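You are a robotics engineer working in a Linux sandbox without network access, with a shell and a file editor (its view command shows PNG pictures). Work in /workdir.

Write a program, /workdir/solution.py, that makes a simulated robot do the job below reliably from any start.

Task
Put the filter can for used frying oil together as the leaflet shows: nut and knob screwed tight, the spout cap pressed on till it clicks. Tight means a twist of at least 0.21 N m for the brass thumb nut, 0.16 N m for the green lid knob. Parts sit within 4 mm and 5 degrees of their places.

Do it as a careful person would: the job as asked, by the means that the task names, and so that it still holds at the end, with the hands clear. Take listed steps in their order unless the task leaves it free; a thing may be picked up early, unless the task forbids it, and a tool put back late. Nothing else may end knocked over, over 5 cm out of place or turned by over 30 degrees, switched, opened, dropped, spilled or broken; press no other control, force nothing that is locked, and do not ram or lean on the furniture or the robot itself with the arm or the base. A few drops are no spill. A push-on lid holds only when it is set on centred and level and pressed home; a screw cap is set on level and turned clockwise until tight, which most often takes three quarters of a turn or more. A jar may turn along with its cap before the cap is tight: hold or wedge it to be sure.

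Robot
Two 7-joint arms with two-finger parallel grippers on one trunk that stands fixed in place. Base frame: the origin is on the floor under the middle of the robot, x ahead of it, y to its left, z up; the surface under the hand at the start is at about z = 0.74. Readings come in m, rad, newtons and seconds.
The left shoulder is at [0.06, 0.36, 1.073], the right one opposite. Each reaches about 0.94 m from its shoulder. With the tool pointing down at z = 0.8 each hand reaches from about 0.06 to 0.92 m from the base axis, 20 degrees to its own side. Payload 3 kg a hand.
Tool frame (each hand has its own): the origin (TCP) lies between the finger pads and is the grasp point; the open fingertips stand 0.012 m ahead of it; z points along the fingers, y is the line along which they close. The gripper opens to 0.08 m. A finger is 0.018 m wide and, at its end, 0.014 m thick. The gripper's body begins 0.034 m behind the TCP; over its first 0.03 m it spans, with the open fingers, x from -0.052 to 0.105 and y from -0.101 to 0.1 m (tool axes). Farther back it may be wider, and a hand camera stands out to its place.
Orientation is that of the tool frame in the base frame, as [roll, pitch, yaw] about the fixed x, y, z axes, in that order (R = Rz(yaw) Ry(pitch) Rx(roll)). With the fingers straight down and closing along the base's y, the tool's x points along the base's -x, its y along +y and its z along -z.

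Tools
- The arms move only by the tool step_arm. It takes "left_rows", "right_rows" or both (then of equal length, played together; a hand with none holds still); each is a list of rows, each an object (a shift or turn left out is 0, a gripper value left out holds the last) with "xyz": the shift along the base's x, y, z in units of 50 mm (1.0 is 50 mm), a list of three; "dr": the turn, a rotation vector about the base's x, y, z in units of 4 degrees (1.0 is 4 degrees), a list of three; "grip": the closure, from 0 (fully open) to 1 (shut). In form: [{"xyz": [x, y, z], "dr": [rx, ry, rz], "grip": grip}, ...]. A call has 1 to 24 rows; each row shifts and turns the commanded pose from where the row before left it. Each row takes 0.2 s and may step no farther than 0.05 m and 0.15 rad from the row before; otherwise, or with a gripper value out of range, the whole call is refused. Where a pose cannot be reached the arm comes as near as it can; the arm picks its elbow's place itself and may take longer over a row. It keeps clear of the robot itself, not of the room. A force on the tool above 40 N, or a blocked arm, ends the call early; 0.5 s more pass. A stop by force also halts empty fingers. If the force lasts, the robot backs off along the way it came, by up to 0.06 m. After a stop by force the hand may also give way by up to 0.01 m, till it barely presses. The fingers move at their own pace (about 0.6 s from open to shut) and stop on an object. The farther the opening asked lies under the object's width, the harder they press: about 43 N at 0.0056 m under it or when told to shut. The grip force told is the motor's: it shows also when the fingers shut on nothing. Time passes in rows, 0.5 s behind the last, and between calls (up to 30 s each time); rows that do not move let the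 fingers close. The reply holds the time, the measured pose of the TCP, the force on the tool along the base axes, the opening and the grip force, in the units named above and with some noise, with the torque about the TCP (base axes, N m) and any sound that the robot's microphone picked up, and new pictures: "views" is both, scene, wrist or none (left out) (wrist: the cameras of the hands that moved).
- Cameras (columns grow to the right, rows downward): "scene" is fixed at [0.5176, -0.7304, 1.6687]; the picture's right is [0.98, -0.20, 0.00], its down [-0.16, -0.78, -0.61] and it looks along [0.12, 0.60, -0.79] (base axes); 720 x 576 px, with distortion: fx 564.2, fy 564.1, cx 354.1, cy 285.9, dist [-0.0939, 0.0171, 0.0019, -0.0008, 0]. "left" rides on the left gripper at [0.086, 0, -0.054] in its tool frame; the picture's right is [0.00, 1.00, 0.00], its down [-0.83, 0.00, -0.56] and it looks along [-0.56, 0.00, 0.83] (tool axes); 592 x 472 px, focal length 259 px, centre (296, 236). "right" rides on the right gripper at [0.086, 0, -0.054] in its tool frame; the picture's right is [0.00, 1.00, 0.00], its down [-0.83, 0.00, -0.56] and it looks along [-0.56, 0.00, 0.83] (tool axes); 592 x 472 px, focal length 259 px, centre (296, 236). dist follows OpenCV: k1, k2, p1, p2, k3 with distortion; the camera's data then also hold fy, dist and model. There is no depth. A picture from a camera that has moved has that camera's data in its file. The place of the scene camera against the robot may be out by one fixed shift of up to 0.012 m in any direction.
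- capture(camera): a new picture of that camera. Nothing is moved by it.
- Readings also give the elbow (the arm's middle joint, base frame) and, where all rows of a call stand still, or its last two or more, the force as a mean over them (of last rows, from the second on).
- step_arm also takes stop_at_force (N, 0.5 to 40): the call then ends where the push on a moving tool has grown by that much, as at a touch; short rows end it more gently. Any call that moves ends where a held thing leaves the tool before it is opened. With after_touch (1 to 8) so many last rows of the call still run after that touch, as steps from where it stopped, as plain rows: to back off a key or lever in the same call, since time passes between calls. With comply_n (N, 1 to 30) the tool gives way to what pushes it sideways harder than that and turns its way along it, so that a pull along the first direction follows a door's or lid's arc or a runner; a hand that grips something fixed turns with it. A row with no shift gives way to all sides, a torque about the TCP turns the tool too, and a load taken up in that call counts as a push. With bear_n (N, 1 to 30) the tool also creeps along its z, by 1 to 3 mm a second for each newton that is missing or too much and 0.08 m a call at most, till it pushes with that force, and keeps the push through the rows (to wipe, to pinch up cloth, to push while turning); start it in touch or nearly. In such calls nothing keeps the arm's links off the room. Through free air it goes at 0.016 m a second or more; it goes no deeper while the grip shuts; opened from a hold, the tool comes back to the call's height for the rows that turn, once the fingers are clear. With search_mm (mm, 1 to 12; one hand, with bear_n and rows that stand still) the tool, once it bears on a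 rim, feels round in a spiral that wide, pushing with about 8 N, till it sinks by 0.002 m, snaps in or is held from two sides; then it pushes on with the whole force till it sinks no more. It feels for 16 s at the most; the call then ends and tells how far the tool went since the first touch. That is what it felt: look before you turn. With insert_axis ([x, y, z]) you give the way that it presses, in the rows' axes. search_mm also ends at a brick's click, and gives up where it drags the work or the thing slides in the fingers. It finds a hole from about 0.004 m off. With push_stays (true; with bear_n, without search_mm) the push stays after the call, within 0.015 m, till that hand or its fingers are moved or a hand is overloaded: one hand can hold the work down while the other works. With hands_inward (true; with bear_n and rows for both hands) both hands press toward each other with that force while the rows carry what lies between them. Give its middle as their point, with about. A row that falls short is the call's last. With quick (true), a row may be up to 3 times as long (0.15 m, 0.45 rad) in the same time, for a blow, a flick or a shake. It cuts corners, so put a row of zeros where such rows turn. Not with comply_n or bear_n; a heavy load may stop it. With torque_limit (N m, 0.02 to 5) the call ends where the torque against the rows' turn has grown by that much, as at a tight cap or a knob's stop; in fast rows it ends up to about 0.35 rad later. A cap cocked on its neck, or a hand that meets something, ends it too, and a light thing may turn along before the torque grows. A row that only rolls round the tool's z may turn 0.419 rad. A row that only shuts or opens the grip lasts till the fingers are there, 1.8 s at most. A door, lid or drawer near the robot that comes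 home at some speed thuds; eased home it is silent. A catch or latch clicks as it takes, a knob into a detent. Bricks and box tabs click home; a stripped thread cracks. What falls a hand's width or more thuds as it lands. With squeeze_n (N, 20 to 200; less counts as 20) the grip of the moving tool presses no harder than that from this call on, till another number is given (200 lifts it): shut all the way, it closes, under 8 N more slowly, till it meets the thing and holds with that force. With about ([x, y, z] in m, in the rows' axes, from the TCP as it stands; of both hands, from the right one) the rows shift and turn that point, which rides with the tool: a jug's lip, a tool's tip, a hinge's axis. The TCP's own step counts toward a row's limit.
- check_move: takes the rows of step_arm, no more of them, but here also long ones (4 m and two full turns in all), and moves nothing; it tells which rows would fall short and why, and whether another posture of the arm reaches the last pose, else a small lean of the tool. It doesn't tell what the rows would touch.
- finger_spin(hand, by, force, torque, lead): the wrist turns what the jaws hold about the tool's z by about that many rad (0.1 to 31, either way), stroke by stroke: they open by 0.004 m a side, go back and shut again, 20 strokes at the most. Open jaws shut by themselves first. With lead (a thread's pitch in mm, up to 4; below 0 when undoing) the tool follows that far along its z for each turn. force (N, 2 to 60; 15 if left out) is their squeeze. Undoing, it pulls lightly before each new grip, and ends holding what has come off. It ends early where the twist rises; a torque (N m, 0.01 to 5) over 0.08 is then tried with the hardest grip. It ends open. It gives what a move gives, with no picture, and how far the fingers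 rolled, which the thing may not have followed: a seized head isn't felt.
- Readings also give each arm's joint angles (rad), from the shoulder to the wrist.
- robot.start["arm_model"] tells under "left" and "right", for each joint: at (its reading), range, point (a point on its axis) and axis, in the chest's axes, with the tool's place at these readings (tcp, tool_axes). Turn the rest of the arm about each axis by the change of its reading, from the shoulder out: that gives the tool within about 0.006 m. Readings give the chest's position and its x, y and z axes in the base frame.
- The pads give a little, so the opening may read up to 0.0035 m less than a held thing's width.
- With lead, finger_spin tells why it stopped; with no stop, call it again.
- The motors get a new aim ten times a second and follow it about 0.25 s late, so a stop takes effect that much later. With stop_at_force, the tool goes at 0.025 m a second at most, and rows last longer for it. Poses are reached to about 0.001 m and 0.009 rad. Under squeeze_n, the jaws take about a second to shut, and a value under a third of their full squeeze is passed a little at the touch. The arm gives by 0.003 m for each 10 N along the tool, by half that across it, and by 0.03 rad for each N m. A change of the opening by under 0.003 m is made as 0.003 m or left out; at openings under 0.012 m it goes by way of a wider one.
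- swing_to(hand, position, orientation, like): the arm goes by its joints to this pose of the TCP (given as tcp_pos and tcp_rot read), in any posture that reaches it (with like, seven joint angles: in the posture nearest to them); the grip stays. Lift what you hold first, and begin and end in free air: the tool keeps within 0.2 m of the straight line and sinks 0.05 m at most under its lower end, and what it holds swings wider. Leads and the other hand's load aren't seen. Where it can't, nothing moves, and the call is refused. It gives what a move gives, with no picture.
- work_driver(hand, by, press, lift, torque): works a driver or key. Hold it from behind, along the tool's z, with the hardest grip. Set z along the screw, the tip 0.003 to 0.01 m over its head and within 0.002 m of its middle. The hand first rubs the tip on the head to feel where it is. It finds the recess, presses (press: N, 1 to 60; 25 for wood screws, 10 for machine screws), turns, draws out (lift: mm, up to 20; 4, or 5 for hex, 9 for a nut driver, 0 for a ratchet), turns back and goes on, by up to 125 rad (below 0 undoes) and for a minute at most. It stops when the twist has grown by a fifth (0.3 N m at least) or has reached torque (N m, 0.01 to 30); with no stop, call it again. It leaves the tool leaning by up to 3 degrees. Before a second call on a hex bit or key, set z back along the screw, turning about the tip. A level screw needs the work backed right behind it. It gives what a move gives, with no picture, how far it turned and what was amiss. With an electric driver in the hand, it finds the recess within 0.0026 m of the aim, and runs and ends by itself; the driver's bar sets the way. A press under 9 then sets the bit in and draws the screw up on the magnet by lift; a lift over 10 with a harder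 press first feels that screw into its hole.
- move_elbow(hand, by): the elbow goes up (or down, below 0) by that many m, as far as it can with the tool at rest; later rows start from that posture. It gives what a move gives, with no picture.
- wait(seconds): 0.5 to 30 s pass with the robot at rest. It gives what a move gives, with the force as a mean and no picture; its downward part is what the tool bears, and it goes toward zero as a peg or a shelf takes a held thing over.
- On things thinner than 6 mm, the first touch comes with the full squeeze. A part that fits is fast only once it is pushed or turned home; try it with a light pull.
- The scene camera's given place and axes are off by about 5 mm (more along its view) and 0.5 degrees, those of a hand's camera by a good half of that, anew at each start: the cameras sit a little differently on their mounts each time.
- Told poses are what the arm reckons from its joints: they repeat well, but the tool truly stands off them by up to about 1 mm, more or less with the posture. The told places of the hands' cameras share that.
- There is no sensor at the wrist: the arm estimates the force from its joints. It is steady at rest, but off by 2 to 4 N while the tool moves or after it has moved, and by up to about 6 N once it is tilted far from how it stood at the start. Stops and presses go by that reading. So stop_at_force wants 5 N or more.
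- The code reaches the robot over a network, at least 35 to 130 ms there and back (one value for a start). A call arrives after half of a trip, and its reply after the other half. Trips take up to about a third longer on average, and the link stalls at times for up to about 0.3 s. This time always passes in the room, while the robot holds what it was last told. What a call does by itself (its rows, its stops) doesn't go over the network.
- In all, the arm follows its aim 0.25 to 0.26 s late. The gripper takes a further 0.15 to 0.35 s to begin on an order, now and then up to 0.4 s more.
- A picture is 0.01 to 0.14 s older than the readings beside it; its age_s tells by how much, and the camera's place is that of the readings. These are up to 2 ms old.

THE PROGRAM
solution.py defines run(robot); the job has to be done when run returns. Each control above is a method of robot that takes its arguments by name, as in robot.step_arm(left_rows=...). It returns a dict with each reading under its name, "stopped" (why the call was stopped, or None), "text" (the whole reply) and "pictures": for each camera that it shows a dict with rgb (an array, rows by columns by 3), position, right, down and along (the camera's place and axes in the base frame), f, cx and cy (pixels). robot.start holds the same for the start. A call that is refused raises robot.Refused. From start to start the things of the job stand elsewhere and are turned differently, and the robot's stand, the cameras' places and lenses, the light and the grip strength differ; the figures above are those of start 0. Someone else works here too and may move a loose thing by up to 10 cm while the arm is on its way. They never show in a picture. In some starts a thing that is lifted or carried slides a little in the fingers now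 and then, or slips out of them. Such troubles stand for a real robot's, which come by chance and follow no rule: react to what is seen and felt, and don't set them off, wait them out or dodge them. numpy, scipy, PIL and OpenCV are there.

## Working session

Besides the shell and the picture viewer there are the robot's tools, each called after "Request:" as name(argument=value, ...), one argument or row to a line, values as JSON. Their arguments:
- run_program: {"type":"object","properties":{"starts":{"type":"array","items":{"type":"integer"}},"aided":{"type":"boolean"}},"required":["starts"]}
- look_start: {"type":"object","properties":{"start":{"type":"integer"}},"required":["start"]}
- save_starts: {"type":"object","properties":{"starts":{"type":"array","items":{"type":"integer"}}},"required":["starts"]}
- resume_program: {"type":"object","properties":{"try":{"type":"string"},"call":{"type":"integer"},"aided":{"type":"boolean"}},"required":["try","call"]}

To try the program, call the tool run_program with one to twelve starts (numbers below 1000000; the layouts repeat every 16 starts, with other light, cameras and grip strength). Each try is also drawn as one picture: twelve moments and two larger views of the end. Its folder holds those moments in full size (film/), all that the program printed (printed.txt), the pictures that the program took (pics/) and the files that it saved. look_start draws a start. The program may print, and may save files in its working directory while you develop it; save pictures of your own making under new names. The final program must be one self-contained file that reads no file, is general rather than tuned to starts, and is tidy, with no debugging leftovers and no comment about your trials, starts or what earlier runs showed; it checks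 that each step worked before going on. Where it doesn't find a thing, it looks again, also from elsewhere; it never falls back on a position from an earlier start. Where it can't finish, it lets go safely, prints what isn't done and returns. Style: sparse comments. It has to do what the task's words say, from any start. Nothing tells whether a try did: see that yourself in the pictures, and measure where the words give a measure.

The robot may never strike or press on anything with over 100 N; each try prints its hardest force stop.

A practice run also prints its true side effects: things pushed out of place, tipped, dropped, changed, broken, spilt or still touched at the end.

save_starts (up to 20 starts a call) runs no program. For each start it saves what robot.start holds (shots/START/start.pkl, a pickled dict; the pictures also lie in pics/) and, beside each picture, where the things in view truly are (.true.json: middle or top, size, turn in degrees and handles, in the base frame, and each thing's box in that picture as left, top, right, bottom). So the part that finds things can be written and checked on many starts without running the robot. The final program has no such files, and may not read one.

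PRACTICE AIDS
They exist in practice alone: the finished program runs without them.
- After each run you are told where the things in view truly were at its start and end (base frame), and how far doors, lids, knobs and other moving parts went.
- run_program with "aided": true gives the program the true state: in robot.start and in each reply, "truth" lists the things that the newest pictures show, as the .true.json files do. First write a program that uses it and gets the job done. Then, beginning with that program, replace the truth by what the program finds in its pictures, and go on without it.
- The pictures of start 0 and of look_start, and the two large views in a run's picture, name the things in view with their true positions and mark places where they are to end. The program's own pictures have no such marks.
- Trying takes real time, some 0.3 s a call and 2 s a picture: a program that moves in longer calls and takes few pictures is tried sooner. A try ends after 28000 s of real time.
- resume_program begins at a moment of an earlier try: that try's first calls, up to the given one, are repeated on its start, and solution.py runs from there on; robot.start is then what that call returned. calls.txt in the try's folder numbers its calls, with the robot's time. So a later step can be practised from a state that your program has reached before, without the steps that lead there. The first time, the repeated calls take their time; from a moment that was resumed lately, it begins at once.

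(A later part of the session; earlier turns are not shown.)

```bash
cd /workdir && cat src/i_job.py
```

```text
MATES = {BOWL: CAN, CARTRIDGE: BOWL, NUT: BOWL, SIEVE: BOWL, LID: SIEVE, KNOB: LID, CAP: SPOUT}
# The height at which a thumb screw is held to turn it, the press that keeps what it is screwed to
# from turning along, and the twist to reach.
SCREWS = {NUT: (19 * MM, 15, 0.26), KNOB: (25 * MM, 13, 0.21)}
TIPPED = rot(14 * DEG * Y) @ DOWN
# Where each hand looks from, with which opening: first, and if something is still missing.
STATIONS = [[(0.56, 0.24, 0.08), (0.7, 0.24, 0.04), (0.45, 0.38, 0.06)],
            [(0.42, 0.05, 0.08), (0.62, 0.03, 0.08), (0.66, 0.42, 0.08)]]
LIKE_ENOUGH = 0.52


def held_pose(part, hold, view):
    """The pose in the tool's frame that the hand's camera makes of the held part."""
    view = copy(view)
    view.load = None
    p, R = view.tool
    give, lean = (2 * MM, (3 if GRIPS[part].reach else 0.5) * MM, 2 * MM), (0.04, 0.15, 0.04)
    return fit(part, hold.out_of(p, R), [view], give=give, lean=lean, axes=R, reaches=(8, 6, 4, 3, 2, 2)).into(p, R)


class Job:
    def __init__(self, robot):
        readings = dict(robot.start)
        self.arms = {name: Arm(robot, name, readings) for name in SIDE}
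        self.scene, self.calibrated = Scene(), False

    def planner(self, part=None, arm=None):
        """A planner that keeps clear of all but the part and, for one arm, of the other hand."""
        if arm is None:
            return Planner(self.scene, part)
        other = self.arms[OTHER[arm.name]]
        return Planner(self.scene, part, [other.p + box_points(hand_boxes(other.opening), 5) @ other.R.T])

    # Getting about

    def travel(self, arm, p, R, within=3 * MM):
        """Goes up, across and down, as high as it takes to pass over everything."""
        planner, boxes = self.planner(arm=arm), hand_boxes(arm.opening, arm.load)
        for level in np.arange(max(arm.p[2], p[2]), 1.25, 0.015):
            stops = [(arm.p, arm.R), (flat(arm.p) + level * UP, arm.R), (flat(p) + level * UP, R), (p, R)]
            if planner.tightness(boxes, way(arm.name, stops[1], stops[2], 0.025), 0.01) < np.inf:
                break
        else:
            raise Trouble(f"the {arm.name} hand has no clear way")
        stride = 0.025 if arm.load else 0.04
        arm.follow([pose for a, b in zip(stops, stops[1:]) for pose in way(arm.name, a, b, stride)])
        arm.raise_elbow()
        arm.move(p, R, within)

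    def park(self, arm):
        p = vec(0.38, 0.42 * SIDE[arm.name], 1.12)
        if norm(arm.p - p) > 0.02:
            self.travel(arm, p, DOWN, 0.02)

    def use(self, name):
        self.park(self.arms[OTHER[name]])
        return self.arms[name]

    # Looking

    def survey(self, wanted):
        """Looks over the whole table for the can and the loose parts, from more places if need be."""
        scene, views = self.scene, []
        for stations in STATIONS:
            for name in SIDE:
                arm = self.use(name)
                for x, y, opening in stations:
                    self.travel(arm, vec(x, y * SIDE[name], 1.1), TIPPED, 0.02)
                    if not arm.load:
                        arm.grip(opening)
                    views.append(arm.look())
            if not self.calibrated:
                for arm in self.arms.values():
                    arm.camera.calibrate([view for view in views if view.camera is arm.camera])
                boards = [find_board(views, colour) for colour in ("purple board", "green board")]
                scene.boards, scene.leaflet = [b for b in boards if b is not None], find_leaflet(views)
                self.calibrated = True
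            found = self.identify(views)
            if found and (wanted in scene.poses or self.holder()):
                return
        raise Lost(f"the {wanted.name if found else 'can'} is not to be seen")

    def identify(self, views):
        """Finds the can and the loose parts in the pictures; returns whether the can is among them."""
        scene, top = self.scene, self.scene.top()
        scene.poses = {}
        base = TABLE + top.seat
        pose = self.search(top, views, base, lambda points: np.full(len(points), base))
        if pose is None:
            return False
        scene.put_can(pose.foot)
        scene.spout = find_spout(flat(pose.foot) + TABLE * UP, views, scene.others(None))
        held = self.holder() and self.holder().load.part
        for part in sorted(STEPS, key=lambda part: -part.radius):
            if part not in scene.fitted and part is not held:
                pose = self.search(part, views, TABLE + BOARD / 2, scene.ground)
                if pose is not None:
                    scene.poses[part] = pose
        return True

    def search(self, part, views, base, ground):
        scene, others = self.scene, self.scene.others(part)
        best = (LIKE_ENOUGH, None)
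        for spot in proposals(part, views, base, 4):
            taken = any(norm(flat(spot - other.middle(pose))) < 0.8 * other.radius for other, pose in others)
            if not taken and scene.beyond_leaflet(spot) < 0.02 and best[0] < 0.72:
                best = max(best, settle(part, spot, views, ground, others), key=lambda b: b[0])
        return best[1]

    def look_at(self, arm, part, pose, count=2):
        """Close pictures of the part from different sides."""
        planner, views = self.planner(arm=arm), []
        over_can = norm(flat(pose.foot - self.scene.seat(CAN).foot)) < 0.12 and pose.foot[2] > TABLE + 0.05
        lowest = self.scene.height() + 0.02 if over_can or part is CAN else TABLE + 0.06
        for _ in range(count):
            vantage = planner.vantage(arm, part, pose, [view.eye for view in views], lowest)
            if vantage is None:
                raise Trouble(f"the {arm.name} hand cannot get a look at the {part.name}")
            self.travel(arm, *vantage)
            views.append(arm.look())
        return views

    def check_seen(self, part, pose, views):
        others = self.scene.others(part)
        for view in views:
            found = support(part, pose, [view], others)
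            if len(found) > 12 and found.mean() < 0.33:
                raise Lost(f"the {part.name} is not where it was")

    def measure_loose(self, part, views, guess=None):
        """Fits a part that lies about; without a guess it tries all the ways in which it may rest."""
        scene, others = self.scene, self.scene.others(part)
        if guess is None:
            score, guess = settle(part, part.middle(scene.poses[part]), views, scene.ground, others)
            if score < LIKE_ENOUGH:
                raise Lost(f"the {part.name} is not where it was")
        pose = levelled(part, fit(part, guess, views, others, give=(0.005, 0.005, 0.003)), views, scene.ground, others)
        self.check_seen(part, pose, views)
        scene.poses[part] = pose
        return pose

    def measure_mate(self, part, views):
        """Where the part is to go, by what it goes onto."""
        scene, mate = self.scene, MATES[part]
        top = scene.top()
        pose = shift_to_fit(top, scene.poses[top], views, (), 0.01)
        scene.put_can(pose.foot)
        pose = fit(top, pose, views, scene.others(top), give=(0.005, 0.005, MM), lean=(0.01,) * 3)
        scene.put_can(pose.foot)
        self.check_seen(top, pose, views)
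        if mate is SPOUT:
            others = scene.others(None)
            pose = shift_to_fit(SPOUT, scene.seat(SPOUT), views, others, 0.008)
            pose = fit(SPOUT, pose, views, others, give=(0.004, 0.004, 0.5 * MM), lean=(0.003,) * 3)
            self.check_seen(SPOUT, pose, views)
            scene.spout = unit(flat(pose.foot - scene.seat(CAN).foot))
        return Pose(flat(pose.at(part.seat + GRIPS[part].meet - mate.seat)) + (TABLE + part.seat) * UP, UP)

    def check_load(self, arm, view):
        """Follows the held part if the picture shows that it has slid in the fingers."""
        part, hold, seen = arm.load
        now = held_pose(part, seen, view)
        if not part.small:
            hold = now
        elif norm(np.cross(part.middle(now) - part.middle(seen), unit(part.middle(seen) - LENS))) > 0.5 * MM:
            turn = swing(seen.axis, now.axis) if between(seen.axis, now.axis) > 3 * DEG else np.eye(3)
            axis = turn @ hold.axis
            hold = Pose(part.middle(hold) + part.middle(now) - part.middle(seen) - axis * part.height / 2, axis)
        else:
            return
        arm.load = view.load = Load(part, hold, now)

    # Taking up and putting down

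    def holder(self):
        return next((arm for arm in self.arms.values() if arm.load), None)

    def plan(self, part):
        planner, pose = self.planner(part), self.scene.poses[part]
        plan = stands(pose) and planner.direct(part, pose) or planner.detour(part, pose)
        if not plan:
            raise Lost(f"neither hand can take the {part.name}")
        return plan

    def pick(self, part):
        scene, grip = self.scene, GRIPS[part]
        arm = self.use(self.plan(part).name)
        arm.grip(0.08)
        views = self.look_at(arm, part, scene.poses[part])
        pose = self.measure_loose(part, views)
        _, name, hold, R = self.plan(part)
        arm = self.use(name)
        p, R = tool_pose(hold, pose, R)
        self.travel(arm, p - HOVER * R[:, 2], R)
        arm.grip(grip.wide)
        pose = self.measure_loose(part, views + [arm.look()], pose)
        p, R = tool_pose(hold, pose, R)
        arm.move(p - 0.03 * R[:, 2], R)
        if arm.feel(p - arm.p, 3 * MM) and norm(arm.p - p) > 2 * MM:
            arm.shift(-HOVER * R[:, 2])
            raise Lost(f"the fingers met something on their way to the {part.name}")
        arm.move(p, R)
        arm.grip(0)
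        if not max(0.6 * MM, grip.width - 2.5 * MM) < arm.opening < grip.width + 2 * MM:
            arm.grip(grip.wide)
            arm.shift(-HOVER * R[:, 2])
            raise Trouble(f"the grip on the {part.name} is wrong")
        taken = scene.poses.pop(part).into(arm.p, arm.R)
        hold = Pose(vec(taken.foot[0], hold.foot[1], taken.foot[2]), unit(vec(taken.axis[0], hold.axis[1], taken.axis[2])))
        arm.load = Load(part, hold, held_pose(part, hold, arm.look()))
        arm.shift(0.035 * UP, 6 * MM)
        self.check_load(arm, arm.look())

    def put_down(self, arm):
        """Leaves the held part between the arms, upright or as nearly so as the hand can turn it."""
        scene, (part, hold, _) = self.scene, arm.load
        planner = self.planner(part, arm)
        for spot in scene.free_spots(part)[:30]:
            aim = planner.put_down(arm.name, part, hold, spot)[1]
            if aim:
                break
        else:
            raise Trouble(f"there is no room to put the {part.name} down")
        p, R = aim
        self.travel(arm, p + 0.03 * UP, R)
        arm.feel(-0.04 * UP, 2 * MM)
        arm.shift(0.5 * MM * UP)
        arm.grip(GRIPS[part].wide)
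        arm.shift(-0.04 * arm.R[:, 2])
        scene.poses[part] = Pose(spot, UP)

    # Putting in

    def put_in(self, arm):
        """Sets the held part into its place and fastens it; returns False if it is not held right for that."""
        scene, part = self.scene, arm.load.part
        grip, mate = GRIPS[part], MATES[part]
        if self.planner(part).put_in(arm.name, part, arm.load.hold)[1] is None:
            return False
        views = self.look_at(arm, mate, scene.seat(mate))
        self.check_load(arm, views[-1])
        seat = self.measure_mate(part, views)
        R = self.planner(part).put_in(arm.name, part, arm.load.hold)[1]
        if R is None:
            return False
        above = max(grip.meet + 0.025, (scene.height() + 0.014 - seat.foot[2]) * (part is not CAP))
        self.travel(arm, *tool_pose(arm.load.hold, Pose(seat.at(above), UP), R))
        if part is CAP:
            self.steady_can(self.arms[OTHER[arm.name]])
        views.append(arm.look())
        self.check_load(arm, views[-1])
        seat = self.measure_mate(part, views)
        if abs(lean_of(arm.load.hold)) > grip.lean + 2 * DEG:
            return False
        arm.sounds.clear()
        self.lower(arm, seat, above)
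        if part in SCREWS:
            self.screw(arm, part)
        elif part is CAP:
            self.press_home(arm)
        elif part is not CARTRIDGE:
            arm.shift(MM * UP)
        arm.grip(grip.wide)
        scene.poses[part] = seat
        arm.shift(0.04 * UP)
        return True

    def lower(self, arm, seat, above):
        """Lowers the held part onto its place, feeling for anything in the way."""
        part, hold, _ = arm.load
        grip = GRIPS[part]

        def aim(height):
            return tool_pose(hold, Pose(seat.at(height), UP), arm.R)

        def height():
            return hold.out_of(arm.p, arm.R).foot[2] - seat.foot[2]

        arm.move(*aim(above))
        if not arm.feel(aim(grip.meet + 4 * MM)[0] - arm.p, 4 * MM):
            arm.move(*aim(grip.meet + 4 * MM), within=0.25 * MM)
            arm.feel((grip.rest - 6 * MM * (part is not CARTRIDGE) - height()) * UP)
        if height() > grip.rest + min(4 * MM, 0.55 * (grip.meet - grip.rest)):
            arm.shift((above - height()) * UP)
            raise Trouble(f"the {part.name} stops short of its place")

    def screw(self, arm, part):
        """Turns the part stroke by stroke, pressing so that what is under it stays put, until it is tight."""
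        held, press, wanted = SCREWS[part]
        middle, low = flat(arm.p), TABLE + part.seat + held
        left, twist, tight = GRIPS[part].rest, 0, 0
        for _ in range(40):
            near = twist > 0.1
            room = ROLL_SPAN + SIDE[arm.name] * (arm.read("joint angles")[6] - ROLL_MIDDLE) - 0.1
            count = 6 if near else int(np.clip(room / (12 * DEG), 1, 21))
            rows = [row()] * 3 + [row(turn=-(9 if near else 12) * DEG * UP)] * count
            arm.load = None
            arm.step(rows, bear_n=press if near else 8)
            twist = arm.read("ft_torque")[2]
            arm.grip(GRIPS[part].wide)
            twist -= arm.read("ft_torque")[2]
            tight = tight + 1 if near and twist >= wanted else 0
            arm.shift(0.012 * UP)
            if tight == 2:
                return
            left = max(0, left - count * 12 / 360 * 1.25 * MM)
            roll = 0.3 if twist > 0.1 else 2.2
            R = rot((bearing(middle - shoulder(arm.name)) + SIDE[arm.name] * ROLL_MIDDLE + roll) * UP) @ DOWN
            arm.move(middle + (low + left + 4 * MM) * UP, R, 2 * MM, 0.04)
            arm.raise_elbow()
            arm.move(middle + (low + left) * UP, R)
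            arm.grip(0)
            if abs(arm.opening - GRIPS[part].width) > 2.5 * MM:
                arm.grip(GRIPS[part].wide)
                arm.shift(0.05 * UP)
                raise Lost(f"the {part.name} is not on its thread")
        raise Trouble(f"the {part.name} does not get tight")

    def steady_can(self, arm):
        """Bears on the knob with shut fingers, so that the can does not tip under the push on its spout."""
        scene = self.scene
        planner, boxes = self.planner(KNOB, arm), hand_boxes(0)
        knob = scene.seat(KNOB).at(KNOB.height)
        outward, options = unit(flat(knob - shoulder(arm.name))), []
        for yaw, lean in product(SPINS, vec(0, 10, 20, 30) * DEG):
            R = rot(lean * np.cross(outward, UP)) @ rot(yaw * UP) @ DOWN
            p = knob + (0.012 + 0.008 * np.sin(lean)) * UP
            options.append((strain(arm.name, p + 0.02 * UP, R) + 3 * lean, (p, R)))
        aim = cheapest(options, lambda o: planner.tightness(boxes, [o, (o[0] + 0.03 * UP, o[1])], 0.01, 0.03))[1]
        if aim is None:
            raise Trouble("the other hand cannot steady the can")
        p, R = aim
        arm.grip(0)
        self.travel(arm, p + 0.02 * UP, R, MM)
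        if not arm.feel(-0.028 * UP) or abs(arm.p[2] - p[2]) > 6 * MM:
            arm.shift(0.04 * UP)
            raise Lost("the knob is not where it was")
        arm.shift(-4 * MM * UP, 2 * MM)

    def press_home(self, arm):
        """Pushes the cap down in small steps until it clicks."""
        start = arm.read("contact_force")[2]
        for _ in range(12):
            if arm.sounds or arm.read("contact_force")[2] - start > 26:
                break
            arm.step([row(-1.2 * MM * UP), row(), row()])
        arm.step([row(-1.2 * MM * UP), row(), row()])
        if not arm.sounds:
            arm.shift(0.04 * UP)
            raise Trouble("the cap does not click")

    def check_fitted(self, arm, part):
        """Looks whether the part sits level and at its height."""
        scene = self.scene
        views = self.look_at(arm, part, scene.poses[part])
        others = scene.others(part)
        pose = shift_to_fit(part, scene.poses[part], views, others, 0.006)
        pose = fit(part, pose, views, others, give=(0.005,) * 3, lean=(0.02 if part.small else 0.1,) * 3)
        self.check_seen(part, pose, views)
        off = part.middle(pose) - part.middle(scene.seat(part))
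        if norm(off[:2]) > 4 * MM or abs(off[2]) > 2.5 * MM or pose.tilt() > 4 * DEG:
            scene.poses[part] = pose
            raise Trouble(f"the {part.name} does not sit right")
        scene.fitted.append(part)
        scene.put_can(pose.foot if not part.small else scene.seat(CAN).foot)

    def fit_part(self, part):
        if part not in self.scene.poses and not self.holder():
            self.survey(part)
        for _ in range(5):
            if not self.holder():
                self.pick(part)
            arm = self.use(self.holder().name)
            if self.put_in(arm):
                self.use(arm.name)
                return self.check_fitted(arm, part)
            self.put_down(arm)
        raise Trouble(f"the {part.name} cannot be taken the right way")

    def assemble(self):
        for part in STEPS:
            lost = False
            for _ in range(5):
                try:
                    if lost:
                        self.survey(part)
                    self.fit_part(part)
                    break
                except Trouble as trouble:
                    print(f"{part.name}: {trouble}")
                    lost = isinstance(trouble, Lost)
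            else:
                return

    def finish(self):
        if self.holder():
            self.put_down(self.holder())
        for arm in self.arms.values():
            self.park(arm)


def run(robot):
    job = Job(robot)
    job.assemble()
    job.finish()
    left = [part.name for part in STEPS if part not in job.scene.fitted]
    print("Not done: " + ", ".join(left) if left else "The can is put together.")
```

```bash
cd /workdir && cat w/debug.py w/dbg.py w/off.py w/plantest.py w/build.py w/ed.py w/lib0.py; ls runs runs/019*
```

```text
import pickle, traceback, time as _time
np.set_printoptions(precision=1, suppress=True, linewidth=220)
_N = {'cream oil can': CAN, 'filter bowl': BOWL, 'filter cartridge': CARTRIDGE, 'mesh sieve': SIEVE, 'oil can lid': LID,
      'brass thumb nut': NUT, 'green lid knob': KNOB, 'spout cap': CAP}
_T, _LOG, _S = {}, [], {'t': 0, 'tag': '', 'calls': 0}
def _p(*a): print(f"[{_S['t']:.0f} c{_S['calls']} v{len(_LOG)}]", *a)
def _mm(v): return np.round(np.asarray(v) * 1000, 1)
def _err(part, pose):
    t = _T.get(part)
    if not t: return f'at {_mm(part.middle(pose))} tilt {pose.tilt()/DEG:.1f}'
    return f"err {_mm(part.middle(pose) - t['centre'])} tilt {pose.tilt()/DEG:.1f}/{t['tilt']}"
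def _wrap(cls, name, after=None, before=None):
    if not hasattr(cls, name): return
    old = getattr(cls, name)
    def new(self, *a, **k):
        if before: before(self, *a, **k)
        r = old(self, *a, **k)
        if after: after(self, r, *a, **k)
        return r
    setattr(cls, name, new)
class _Robot:
    def __init__(s, r): s.r, s.start, s.Refused = r, r.start, r.Refused
    def __getattr__(s, n):
        def f(**k):
            r = getattr(s.r, n)(**k); _S['calls'] += 1; _S['t'] = r.get('t', _S['t'])
            if n != 'step_arm': _p(n, k)
            st = r.get('stopped')
            if st and 'changed by as much' not in st: _p('STOP', st[:150])
            for l in r['text'].splitlines():
                if l.startswith('heard') or not l.startswith(('t:', 'left', 'right', 'chest', 'stop', 'truth', 'picture')): _p('  >>', l[:160])
            return r
        return f
def _look(arm, view, *a):
    now = {_N[t['name']]: t for t in arm.readings.get('truth') or [] if t['name'] in _N}
    for part, t in now.items():
        if part in _T and norm(np.array(t['centre']) - _T[part]['centre']) > .012 and not (arm.load and arm.load.part is part):
            if _S.get('held') is not part: _p('  MOVED', part.name, _T[part]['centre'], '->', t['centre'], 'tilt', t['tilt'], 'yaw', _T[part]['yaw'], t['yaw'])
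    if arm.load: _S['held'] = arm.load.part
    _T.update(now)
    _LOG.append(dict(hand=arm.name, p=arm.p, R=arm.R, opening=arm.opening, tag=_S['tag'], truth={k.name: v for k, v in now.items()},
                     load=arm.load and (arm.load.part.name, tuple(arm.load.hold), tuple(arm.load.seen)), t=_S['t'], f=arm.camera.f, centre=arm.camera.centre,
                     poses={k.name: tuple(v) for k, v in _S['job'].scene.poses.items()}, fitted=[q.name for q in _S['job'].scene.fitted], spout=_S['job'].scene.spout))
_wrap(Arm, 'look', _look)
def _tag(name):
    def f(self, *a, **k):
        _S['tag'] = name + ' ' + ' '.join(x.name for x in a if isinstance(x, (Part, Arm))); _p(_S['tag'].upper())
    return f
for _n in ('survey', 'pick', 'put_down', 'put_in', 'check_fitted', 'steady_can', 'make_room'): _wrap(Job, _n, before=_tag(_n))
_wrap(Job, '__init__', lambda j, r, *a: _S.update(job=j))
_wrap(Camera, 'calibrate', lambda c, r, v: _p('  calib', round(r, 2), _mm(c.shift[:3]), c.shift[3:] / DEG))
_wrap(Job, 'identify', lambda j, r, v: [_p('  ', q.name, _mm(ps.foot), _err(q, ps)) for q, ps in j.scene.poses.items()])
_wrap(Job, 'plan', lambda j, r, part: r and _p('  plan', r.name, f'lean {lean_of(r.hold)/DEG:.0f} cost {r.cost:.1f}'))
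_wrap(Job, 'measure_loose', lambda j, r, part, views, *a: _p('  loose', _err(part, r), 'q', [round(quality(part, r, [v], j.scene.others(part)), 2) for v in views]))
def _mate(j, r, part, views):
    top = j.scene.top(); ps = j.scene.poses[top]
    _p('  mate', top.name, _err(top, ps), 'seat', _mm(r.foot), 'q', [round(quality(top, ps, [v], j.scene.others(top)), 2) for v in views])
_wrap(Job, 'measure_mate', _mate)
def _load(j, r, arm, view):
    if not arm.load: return
    part, hold, seen = arm.load; t = _T.get(part)
    v = copy(view); v.load = None
    true = t and _mm((np.array(t['centre']) - arm.p) @ arm.R)
    _p('  load', 'hold', _mm(part.middle(hold)), f'{lean_of(hold)/DEG:.1f}', 'seen', _mm(part.middle(seen)), f'{lean_of(seen)/DEG:.1f}', 'true', true,
       f"tilt {hold.out_of(arm.p, arm.R).tilt()/DEG:.1f}/{t and t['tilt']}", 'q', round(quality(part, seen.out_of(*v.tool), [v]), 2), 'op', _mm(arm.opening), 'F', arm.read('grip_force'))
_wrap(Job, 'check_load', _load)
_wrap(Job, 'lower', lambda j, r, arm, seat, *a: _p('  lowered to', _mm(arm.load.hold.out_of(arm.p, arm.R).foot - seat.foot), 'F', arm.read('contact_force')))
def _step(arm, r, rows, **k):
    if 'bear_n' in k: _S['tz'] = arm.read('ft_torque')[2]; _S['sp'] = (len(rows), _mm(arm.p), arm.read('contact_force'), _mm(arm.opening), round(float(arm.read('joint angles')[6]), 2))
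    elif 'tz' in _S: _p('  stroke', *_S['sp'], 'twist %.2f' % (_S.pop('tz') - arm.read('ft_torque')[2]))
_wrap(Arm, 'step', _step)
_wrap(Job, 'press_home', lambda j, r, arm: _p('  pressed', _mm(arm.p), arm.read('contact_force')))
def _fitted(j, r, arm, part):
    rel = lambda q: (q.name, _mm(np.array(_T[q]['centre']) - _T[CAN]['centre'] - (q.seat + q.height / 2 - .055) * UP), _T[q]['tilt'])
    _p('  FITTED', *(rel(part) if part in _T and CAN in _T else [part.name]))
_wrap(Job, 'check_fitted', _fitted)
_oi = Trouble.__init__
def _ti(self, *a):
    _oi(self, *a); _p('!!', type(self).__name__, *a, [f.name for f in traceback.extract_stack()[-6:-1] if f.name != 'new'])
Trouble.__init__ = _ti
_run = run
def run(robot):
    t0 = _time.process_time()
    try:
        _run(_Robot(robot))
    except Exception:
        print(traceback.format_exc())
    job = _S['job']
    _p('cpu', round(_time.process_time() - t0))
    pickle.dump(dict(log=_LOG, cams={n: (a.camera.shift, a.camera.grey) for n, a in job.arms.items()}, boards=job.scene.boards, leaflet=job.scene.leaflet), open('dbg.pkl', 'wb'))
from off import *
import os
PARTS={p.name:p for p in STEPS+[CAN,SPOUT]}
def load(run):
    d=pickle.load(open(f'/workdir/runs/{run}/dbg.pkl','rb'))
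    files=[f for f in sorted(glob.glob(f'/workdir/runs/{run}/pics/*.png'),key=lambda f:int(os.path.basename(f).split('_')[0])) if not os.path.basename(f).startswith('000')]
    assert len(files)==len(d['log']),(len(files),len(d['log']))
    cams={}
    class L:
        def __len__(s): return len(files)
        def __getitem__(s,i):
            e=d['log'][i]; rgb=cv2.imread(files[i])[...,::-1].copy(); h=e['hand']
            if h not in cams:
                cams[h]=Camera(dict(f=e['f'],cx=e['centre'][0]+.5,cy=e['centre'][1]+.5,rgb=rgb)); cams[h].shift,cams[h].grey=d['cams'][h]
            ld=e['load'] and Load(PARTS[e['load'][0]],Pose(*e['load'][1]),Pose(*e['load'][2]))
            v=View(rgb,cams[h],e['p'],e['R'],e['opening'],ld); v.rgb=rgb; v.e=e
            sc=Scene(); sc.boards,sc.leaflet,sc.spout=d['boards'],d['leaflet'],e['spout']; sc.poses={PARTS[k]:Pose(*p) for k,p in e['poses'].items()}; sc.fitted=[PARTS[k] for k in e['fitted']]; v.scene=sc
            return v
    return L(),d
def sheet(ims,cols,path='/workdir/w/a.png'):
    ims=list(ims)
    while len(ims)%cols: ims.append(np.zeros_like(ims[0]))
    cv2.imwrite(path,np.vstack([np.hstack(ims[i:i+cols]) for i in range(0,len(ims),cols)])[...,::-1])
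import sys,glob,pickle,time
sys.path.insert(0,'/workdir/w')
from build import source
from mont import mont
exec(compile(source(),'sol','exec'))
np.set_printoptions(precision=2,suppress=True,linewidth=220)
NAMES={'cream oil can':CAN,'filter bowl':BOWL,'filter cartridge':CARTRIDGE,'mesh sieve':SIEVE,'oil can lid':LID,'brass thumb nut':NUT,'green lid knob':KNOB,'spout cap':CAP}
def mkview(r,h,cam):
    v=View(r['pictures'][h]['rgb'],cam,np.array(r[h+'_tcp_pos']),Rotation.from_euler('xyz',r[h+'_tcp_rot']).as_matrix(),r[h+'_opening'] or -.00205); v.rgb=r['pictures'][h]['rgb']; return v
def loadrun(f):
    log=pickle.load(open(f,'rb')); cams={h:Camera(log[0][1]['pictures'][h]) for h in SIDE}; V={}; T={}
    for tag,r in log:
        for h in r['pictures']: V.setdefault(tag,[]).append(mkview(r,h,cams[h]))
        for t in r['truth']:
            if t['name'] in NAMES and (tag==t['name'] or t['name'] not in V): T[NAMES[t['name']]]=t
    q={h:cams[h].calibrate([v for v in V['survey']+V['park'] if v.camera is cams[h]]) for h in SIDE}
    for vs in V.values():
        for v in vs: v.mount(v.camera.shift)
    return {NAMES.get(k,k):v for k,v in V.items()},T,cams,q
def draw(part,pose,v,size=300,others=(),half=None,extra=()):
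    c=v.pixel(part.middle(pose)); half=half or 1.35*max(part.radius,part.height*.7)*v.f/norm(part.middle(pose)-v.eye)+4; z=size/2/half
    M=np.array([[z,0,-(c[0]-half)*z],[0,z,-(c[1]-half)*z]])
    im=cv2.warpAffine(v.rgb,M,(size,size),flags=cv2.INTER_CUBIC)
    for pt,ps in ((part,pose),)+tuple(extra):
        for q in v.pixel(seen_contour(pt,ps,v,others)[0])@M[:,:2].T+M[:,2]:
            cv2.circle(im,(int(q[0]*8),int(q[1]*8)),9,(255,0,0),-1,cv2.LINE_AA,3)
    return np.ascontiguousarray(im[::-1,::-1])
RUNS=sorted(glob.glob('/workdir/runs/01[78]_*/log.pkl'))
from off import *
import time
for f in RUNS:
    V,T,cams,q=loadrun(f)
    sc=Scene(); views=V['survey']+V['park']
    sc.boards=[find_board(views,c) for c in ("purple board","green board")]; sc.leaflet=find_leaflet(views)
    for part,t in T.items():
        sc.poses[part]=settle(part,np.array(t['centre']),V.get(part,views),sc.ground)[1]
    sc.spout=find_spout(flat(sc.poses[CAN].foot)+TABLE*UP,views,sc.others(None))
    out=[]; print("   cap",sc.poses[CAP].foot*1000,sc.poses[CAP].axis,T[CAP]["yaw"],T[CAP]["tilt"]) if T[CAP]["tilt"]>20 else 0
    for part in STEPS:
        t0=time.process_time()
        pl=Planner(sc,part); pose=sc.poses[part]
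        plan=stands(pose) and pl.direct(part,pose); tag=''
        if not plan:
            plan=pl.detour(part,pose); tag='*'
            if plan:
                spot=sc.free_spots(part)[0]; d=pl.direct(part,Pose(spot,UP)); c,(p,R)=pl.put_down(plan.name,part,plan.hold,spot)
                tag+=f'[tilt {pose.tilt()/DEG:.0f}>{plan.hold.out_of(p,R).tilt()/DEG:.0f} {spot[:2]} {d and d.name[0]}]'
        out.append(f"{part.name[:4]}{tag} "+(f"{plan.name[0]} {lean_of(plan.hold)/DEG:.0f} c{plan.cost:.1f}" if plan else 'NONE')+f" {time.process_time()-t0:.1f}s")
        sc.fitted.append(part); sc.put_can(sc.poses[CAN].foot)
    print(f.split('/')[-2][9:],' | '.join(out),flush=True)
import glob,sys
def source(upto='z'):
    return '\n\n'.join(open(f).read() for f in sorted(glob.glob('/workdir/src/*.py')) if f.split('/')[-1][0]<=upto)
if __name__=='__main__':
    s=source()
    for f in sys.argv[1:]: s+='\n\n'+open(f).read()
    open('/workdir/solution.py','w').write(s)
def sub(f,a,b):
    f='/workdir/src/'+f if not f.startswith('/') else f
    s=open(f).read(); assert s.count(a)==1,(f,a,s.count(a)); open(f,'w').write(s.replace(a,b))
import numpy as np, cv2, pickle
from scipy.spatial.transform import Rotation as Rot

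DOWN = np.diag([-1.0, 1.0, -1.0])
def rz(a): return Rot.from_rotvec([0, 0, a]).as_matrix()
def ry(a): return Rot.from_rotvec([0, a, 0]).as_matrix()
def rx(a): return Rot.from_rotvec([a, 0, 0]).as_matrix()
CAM_P = np.array([0.086, 0, -0.054]); CAM_A = np.array([-0.562, 0, 0.827])

class Bot:
    def __init__(s, robot):
        s.r = robot; s.last = robot.start; s.n = 0
    def pose(s, h):
        return np.array(s.last[h + '_tcp_pos']), Rot.from_euler('xyz', s.last[h + '_tcp_rot']).as_matrix()
    def rows(s, h, p, R, step=0.04, turn=0.14):
        p0, R0 = s.pose(h)
        d = np.array(p) - p0; w = Rot.from_matrix(R @ R0.T).as_rotvec()
        n = max(1, int(np.ceil(max(np.linalg.norm(d) / step, np.linalg.norm(w) / turn))))
        return [dict(xyz=(d / n / 0.05).tolist(), dr=(np.degrees(w) / n / 4).tolist()) for _ in range(n)]
    def go(s, h, p, R, step=0.04, turn=0.14, **kw):
        rows = s.rows(h, p, R, step, turn)
        for i in range(0, len(rows), 24):
            s.last = s.r.step_arm(**{h + '_rows': rows[i:i + 24]}, **kw)
            if s.last['stopped']: print('stopped', s.last['stopped']); break
        e = s.pose(h)[0] - p
        if np.linalg.norm(e) > 0.003: print('off', e)
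        return s.last
    def snap(s, h, name):
        r = s.r.capture(camera=h)
        pic = r['pictures'][h]
        pickle.dump((pic, r.get('truth'), s.pose(h) if h != 'scene' else None), open(name + '.pkl', 'wb'))
        return r
    def view(s, h, target, dist, yaw=0, pitch=0):
        R = rz(yaw) @ ry(-pitch) @ DOWN
        p = np.array(target) - R @ CAM_A * dist - R @ CAM_P
        return s.go(h, p, R)
    def T(s, name):
        tr = s.r.capture(camera='scene')['truth']
        for t in tr:
            if name in t['name']: return np.array(t['centre']), t
        for c in ('left', 'right'):
            for t in s.r.capture(camera=c)['truth']:
                if name in t['name']: return np.array(t['centre']), t
    def say(s, h, tag):
        r = s.last
        std = ('t:', 'left_', 'right_', 'chest', 'left joints', 'right joints')
        extra = [l for l in r['text'].split('\n') if not l.startswith(std)]
        print(tag, 't', r.get('t'), r[h + '_tcp_pos'], 'F', r[h + '_contact_force'], 'T', r[h + '_ft_torque'], 'op', r[h + '_opening'], r[h + '_grip_force'], extra)
    def step(s, h, rows, tag=None, **kw):
        s.last = s.r.step_arm(**{h + '_rows': rows}, **kw)
        if tag: s.say(h, tag)
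        return s.last
    def grip(s, h, w, tag=None, **kw):
        return s.step(h, [dict(grip=float(np.clip(1 - w / 0.08, 0, 1)))], tag, **kw)
    def down(s, h, d, F=6, tag=None, mm=2.0):
        n = min(24, int(np.ceil(d * 1000 / mm)))
        return s.step(h, [dict(xyz=[0, 0, -d / n / 0.05])] * n, tag, stop_at_force=F)
    def up(s, h, d):
        p, R = s.pose(h); return s.go(h, p + [0, 0, d], R, step=0.02)
    def call(s, h, name, tag, **kw):
        s.last = getattr(s.r, name)(**kw); s.say(h, tag); return s.last
D = np.radians
A = np.array
def brief(b, *names):
    tr = b.r.capture(camera='scene')['truth']
    for t in tr:
        if any(n in t['name'] for n in names): print('    ', t['name'], t['centre'], t['yaw'], t['tilt'], t['foot_top_z'], {k: v for k, v in t.items() if k not in ('name', 'centre', 'size', 'yaw', 'tilt', 'foot_top_z')} or '')
def extra(r):
    return [l[:90] for l in r['text'].split('\n') if not l.startswith(('t:', 'left', 'right', 'chest'))]
runs:
002_start4
003_start4
004_start4
005_start4
006_start4
007_start4
008_start4
009_start4
010_start4
011_start4
012_start4
013_start4
014_start4
015_start0
015_start1
015_start4
017_start2
018_start0
018_start1
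018_start10
018_start12
018_start13
018_start14
018_start15
018_start3
018_start5
018_start7
018_start8
019_start14
019_start3
019_start4
020_start4

runs/019_start14:
calls.txt
dbg.pkl
film
film.png
pics
printed.txt
solution.py

runs/019_start3:
calls.txt
dbg.pkl
film
film.png
pics
printed.txt
solution.py

runs/019_start4:
calls.txt
dbg.pkl
film
film.png
pics
printed.txt
solution.py
```

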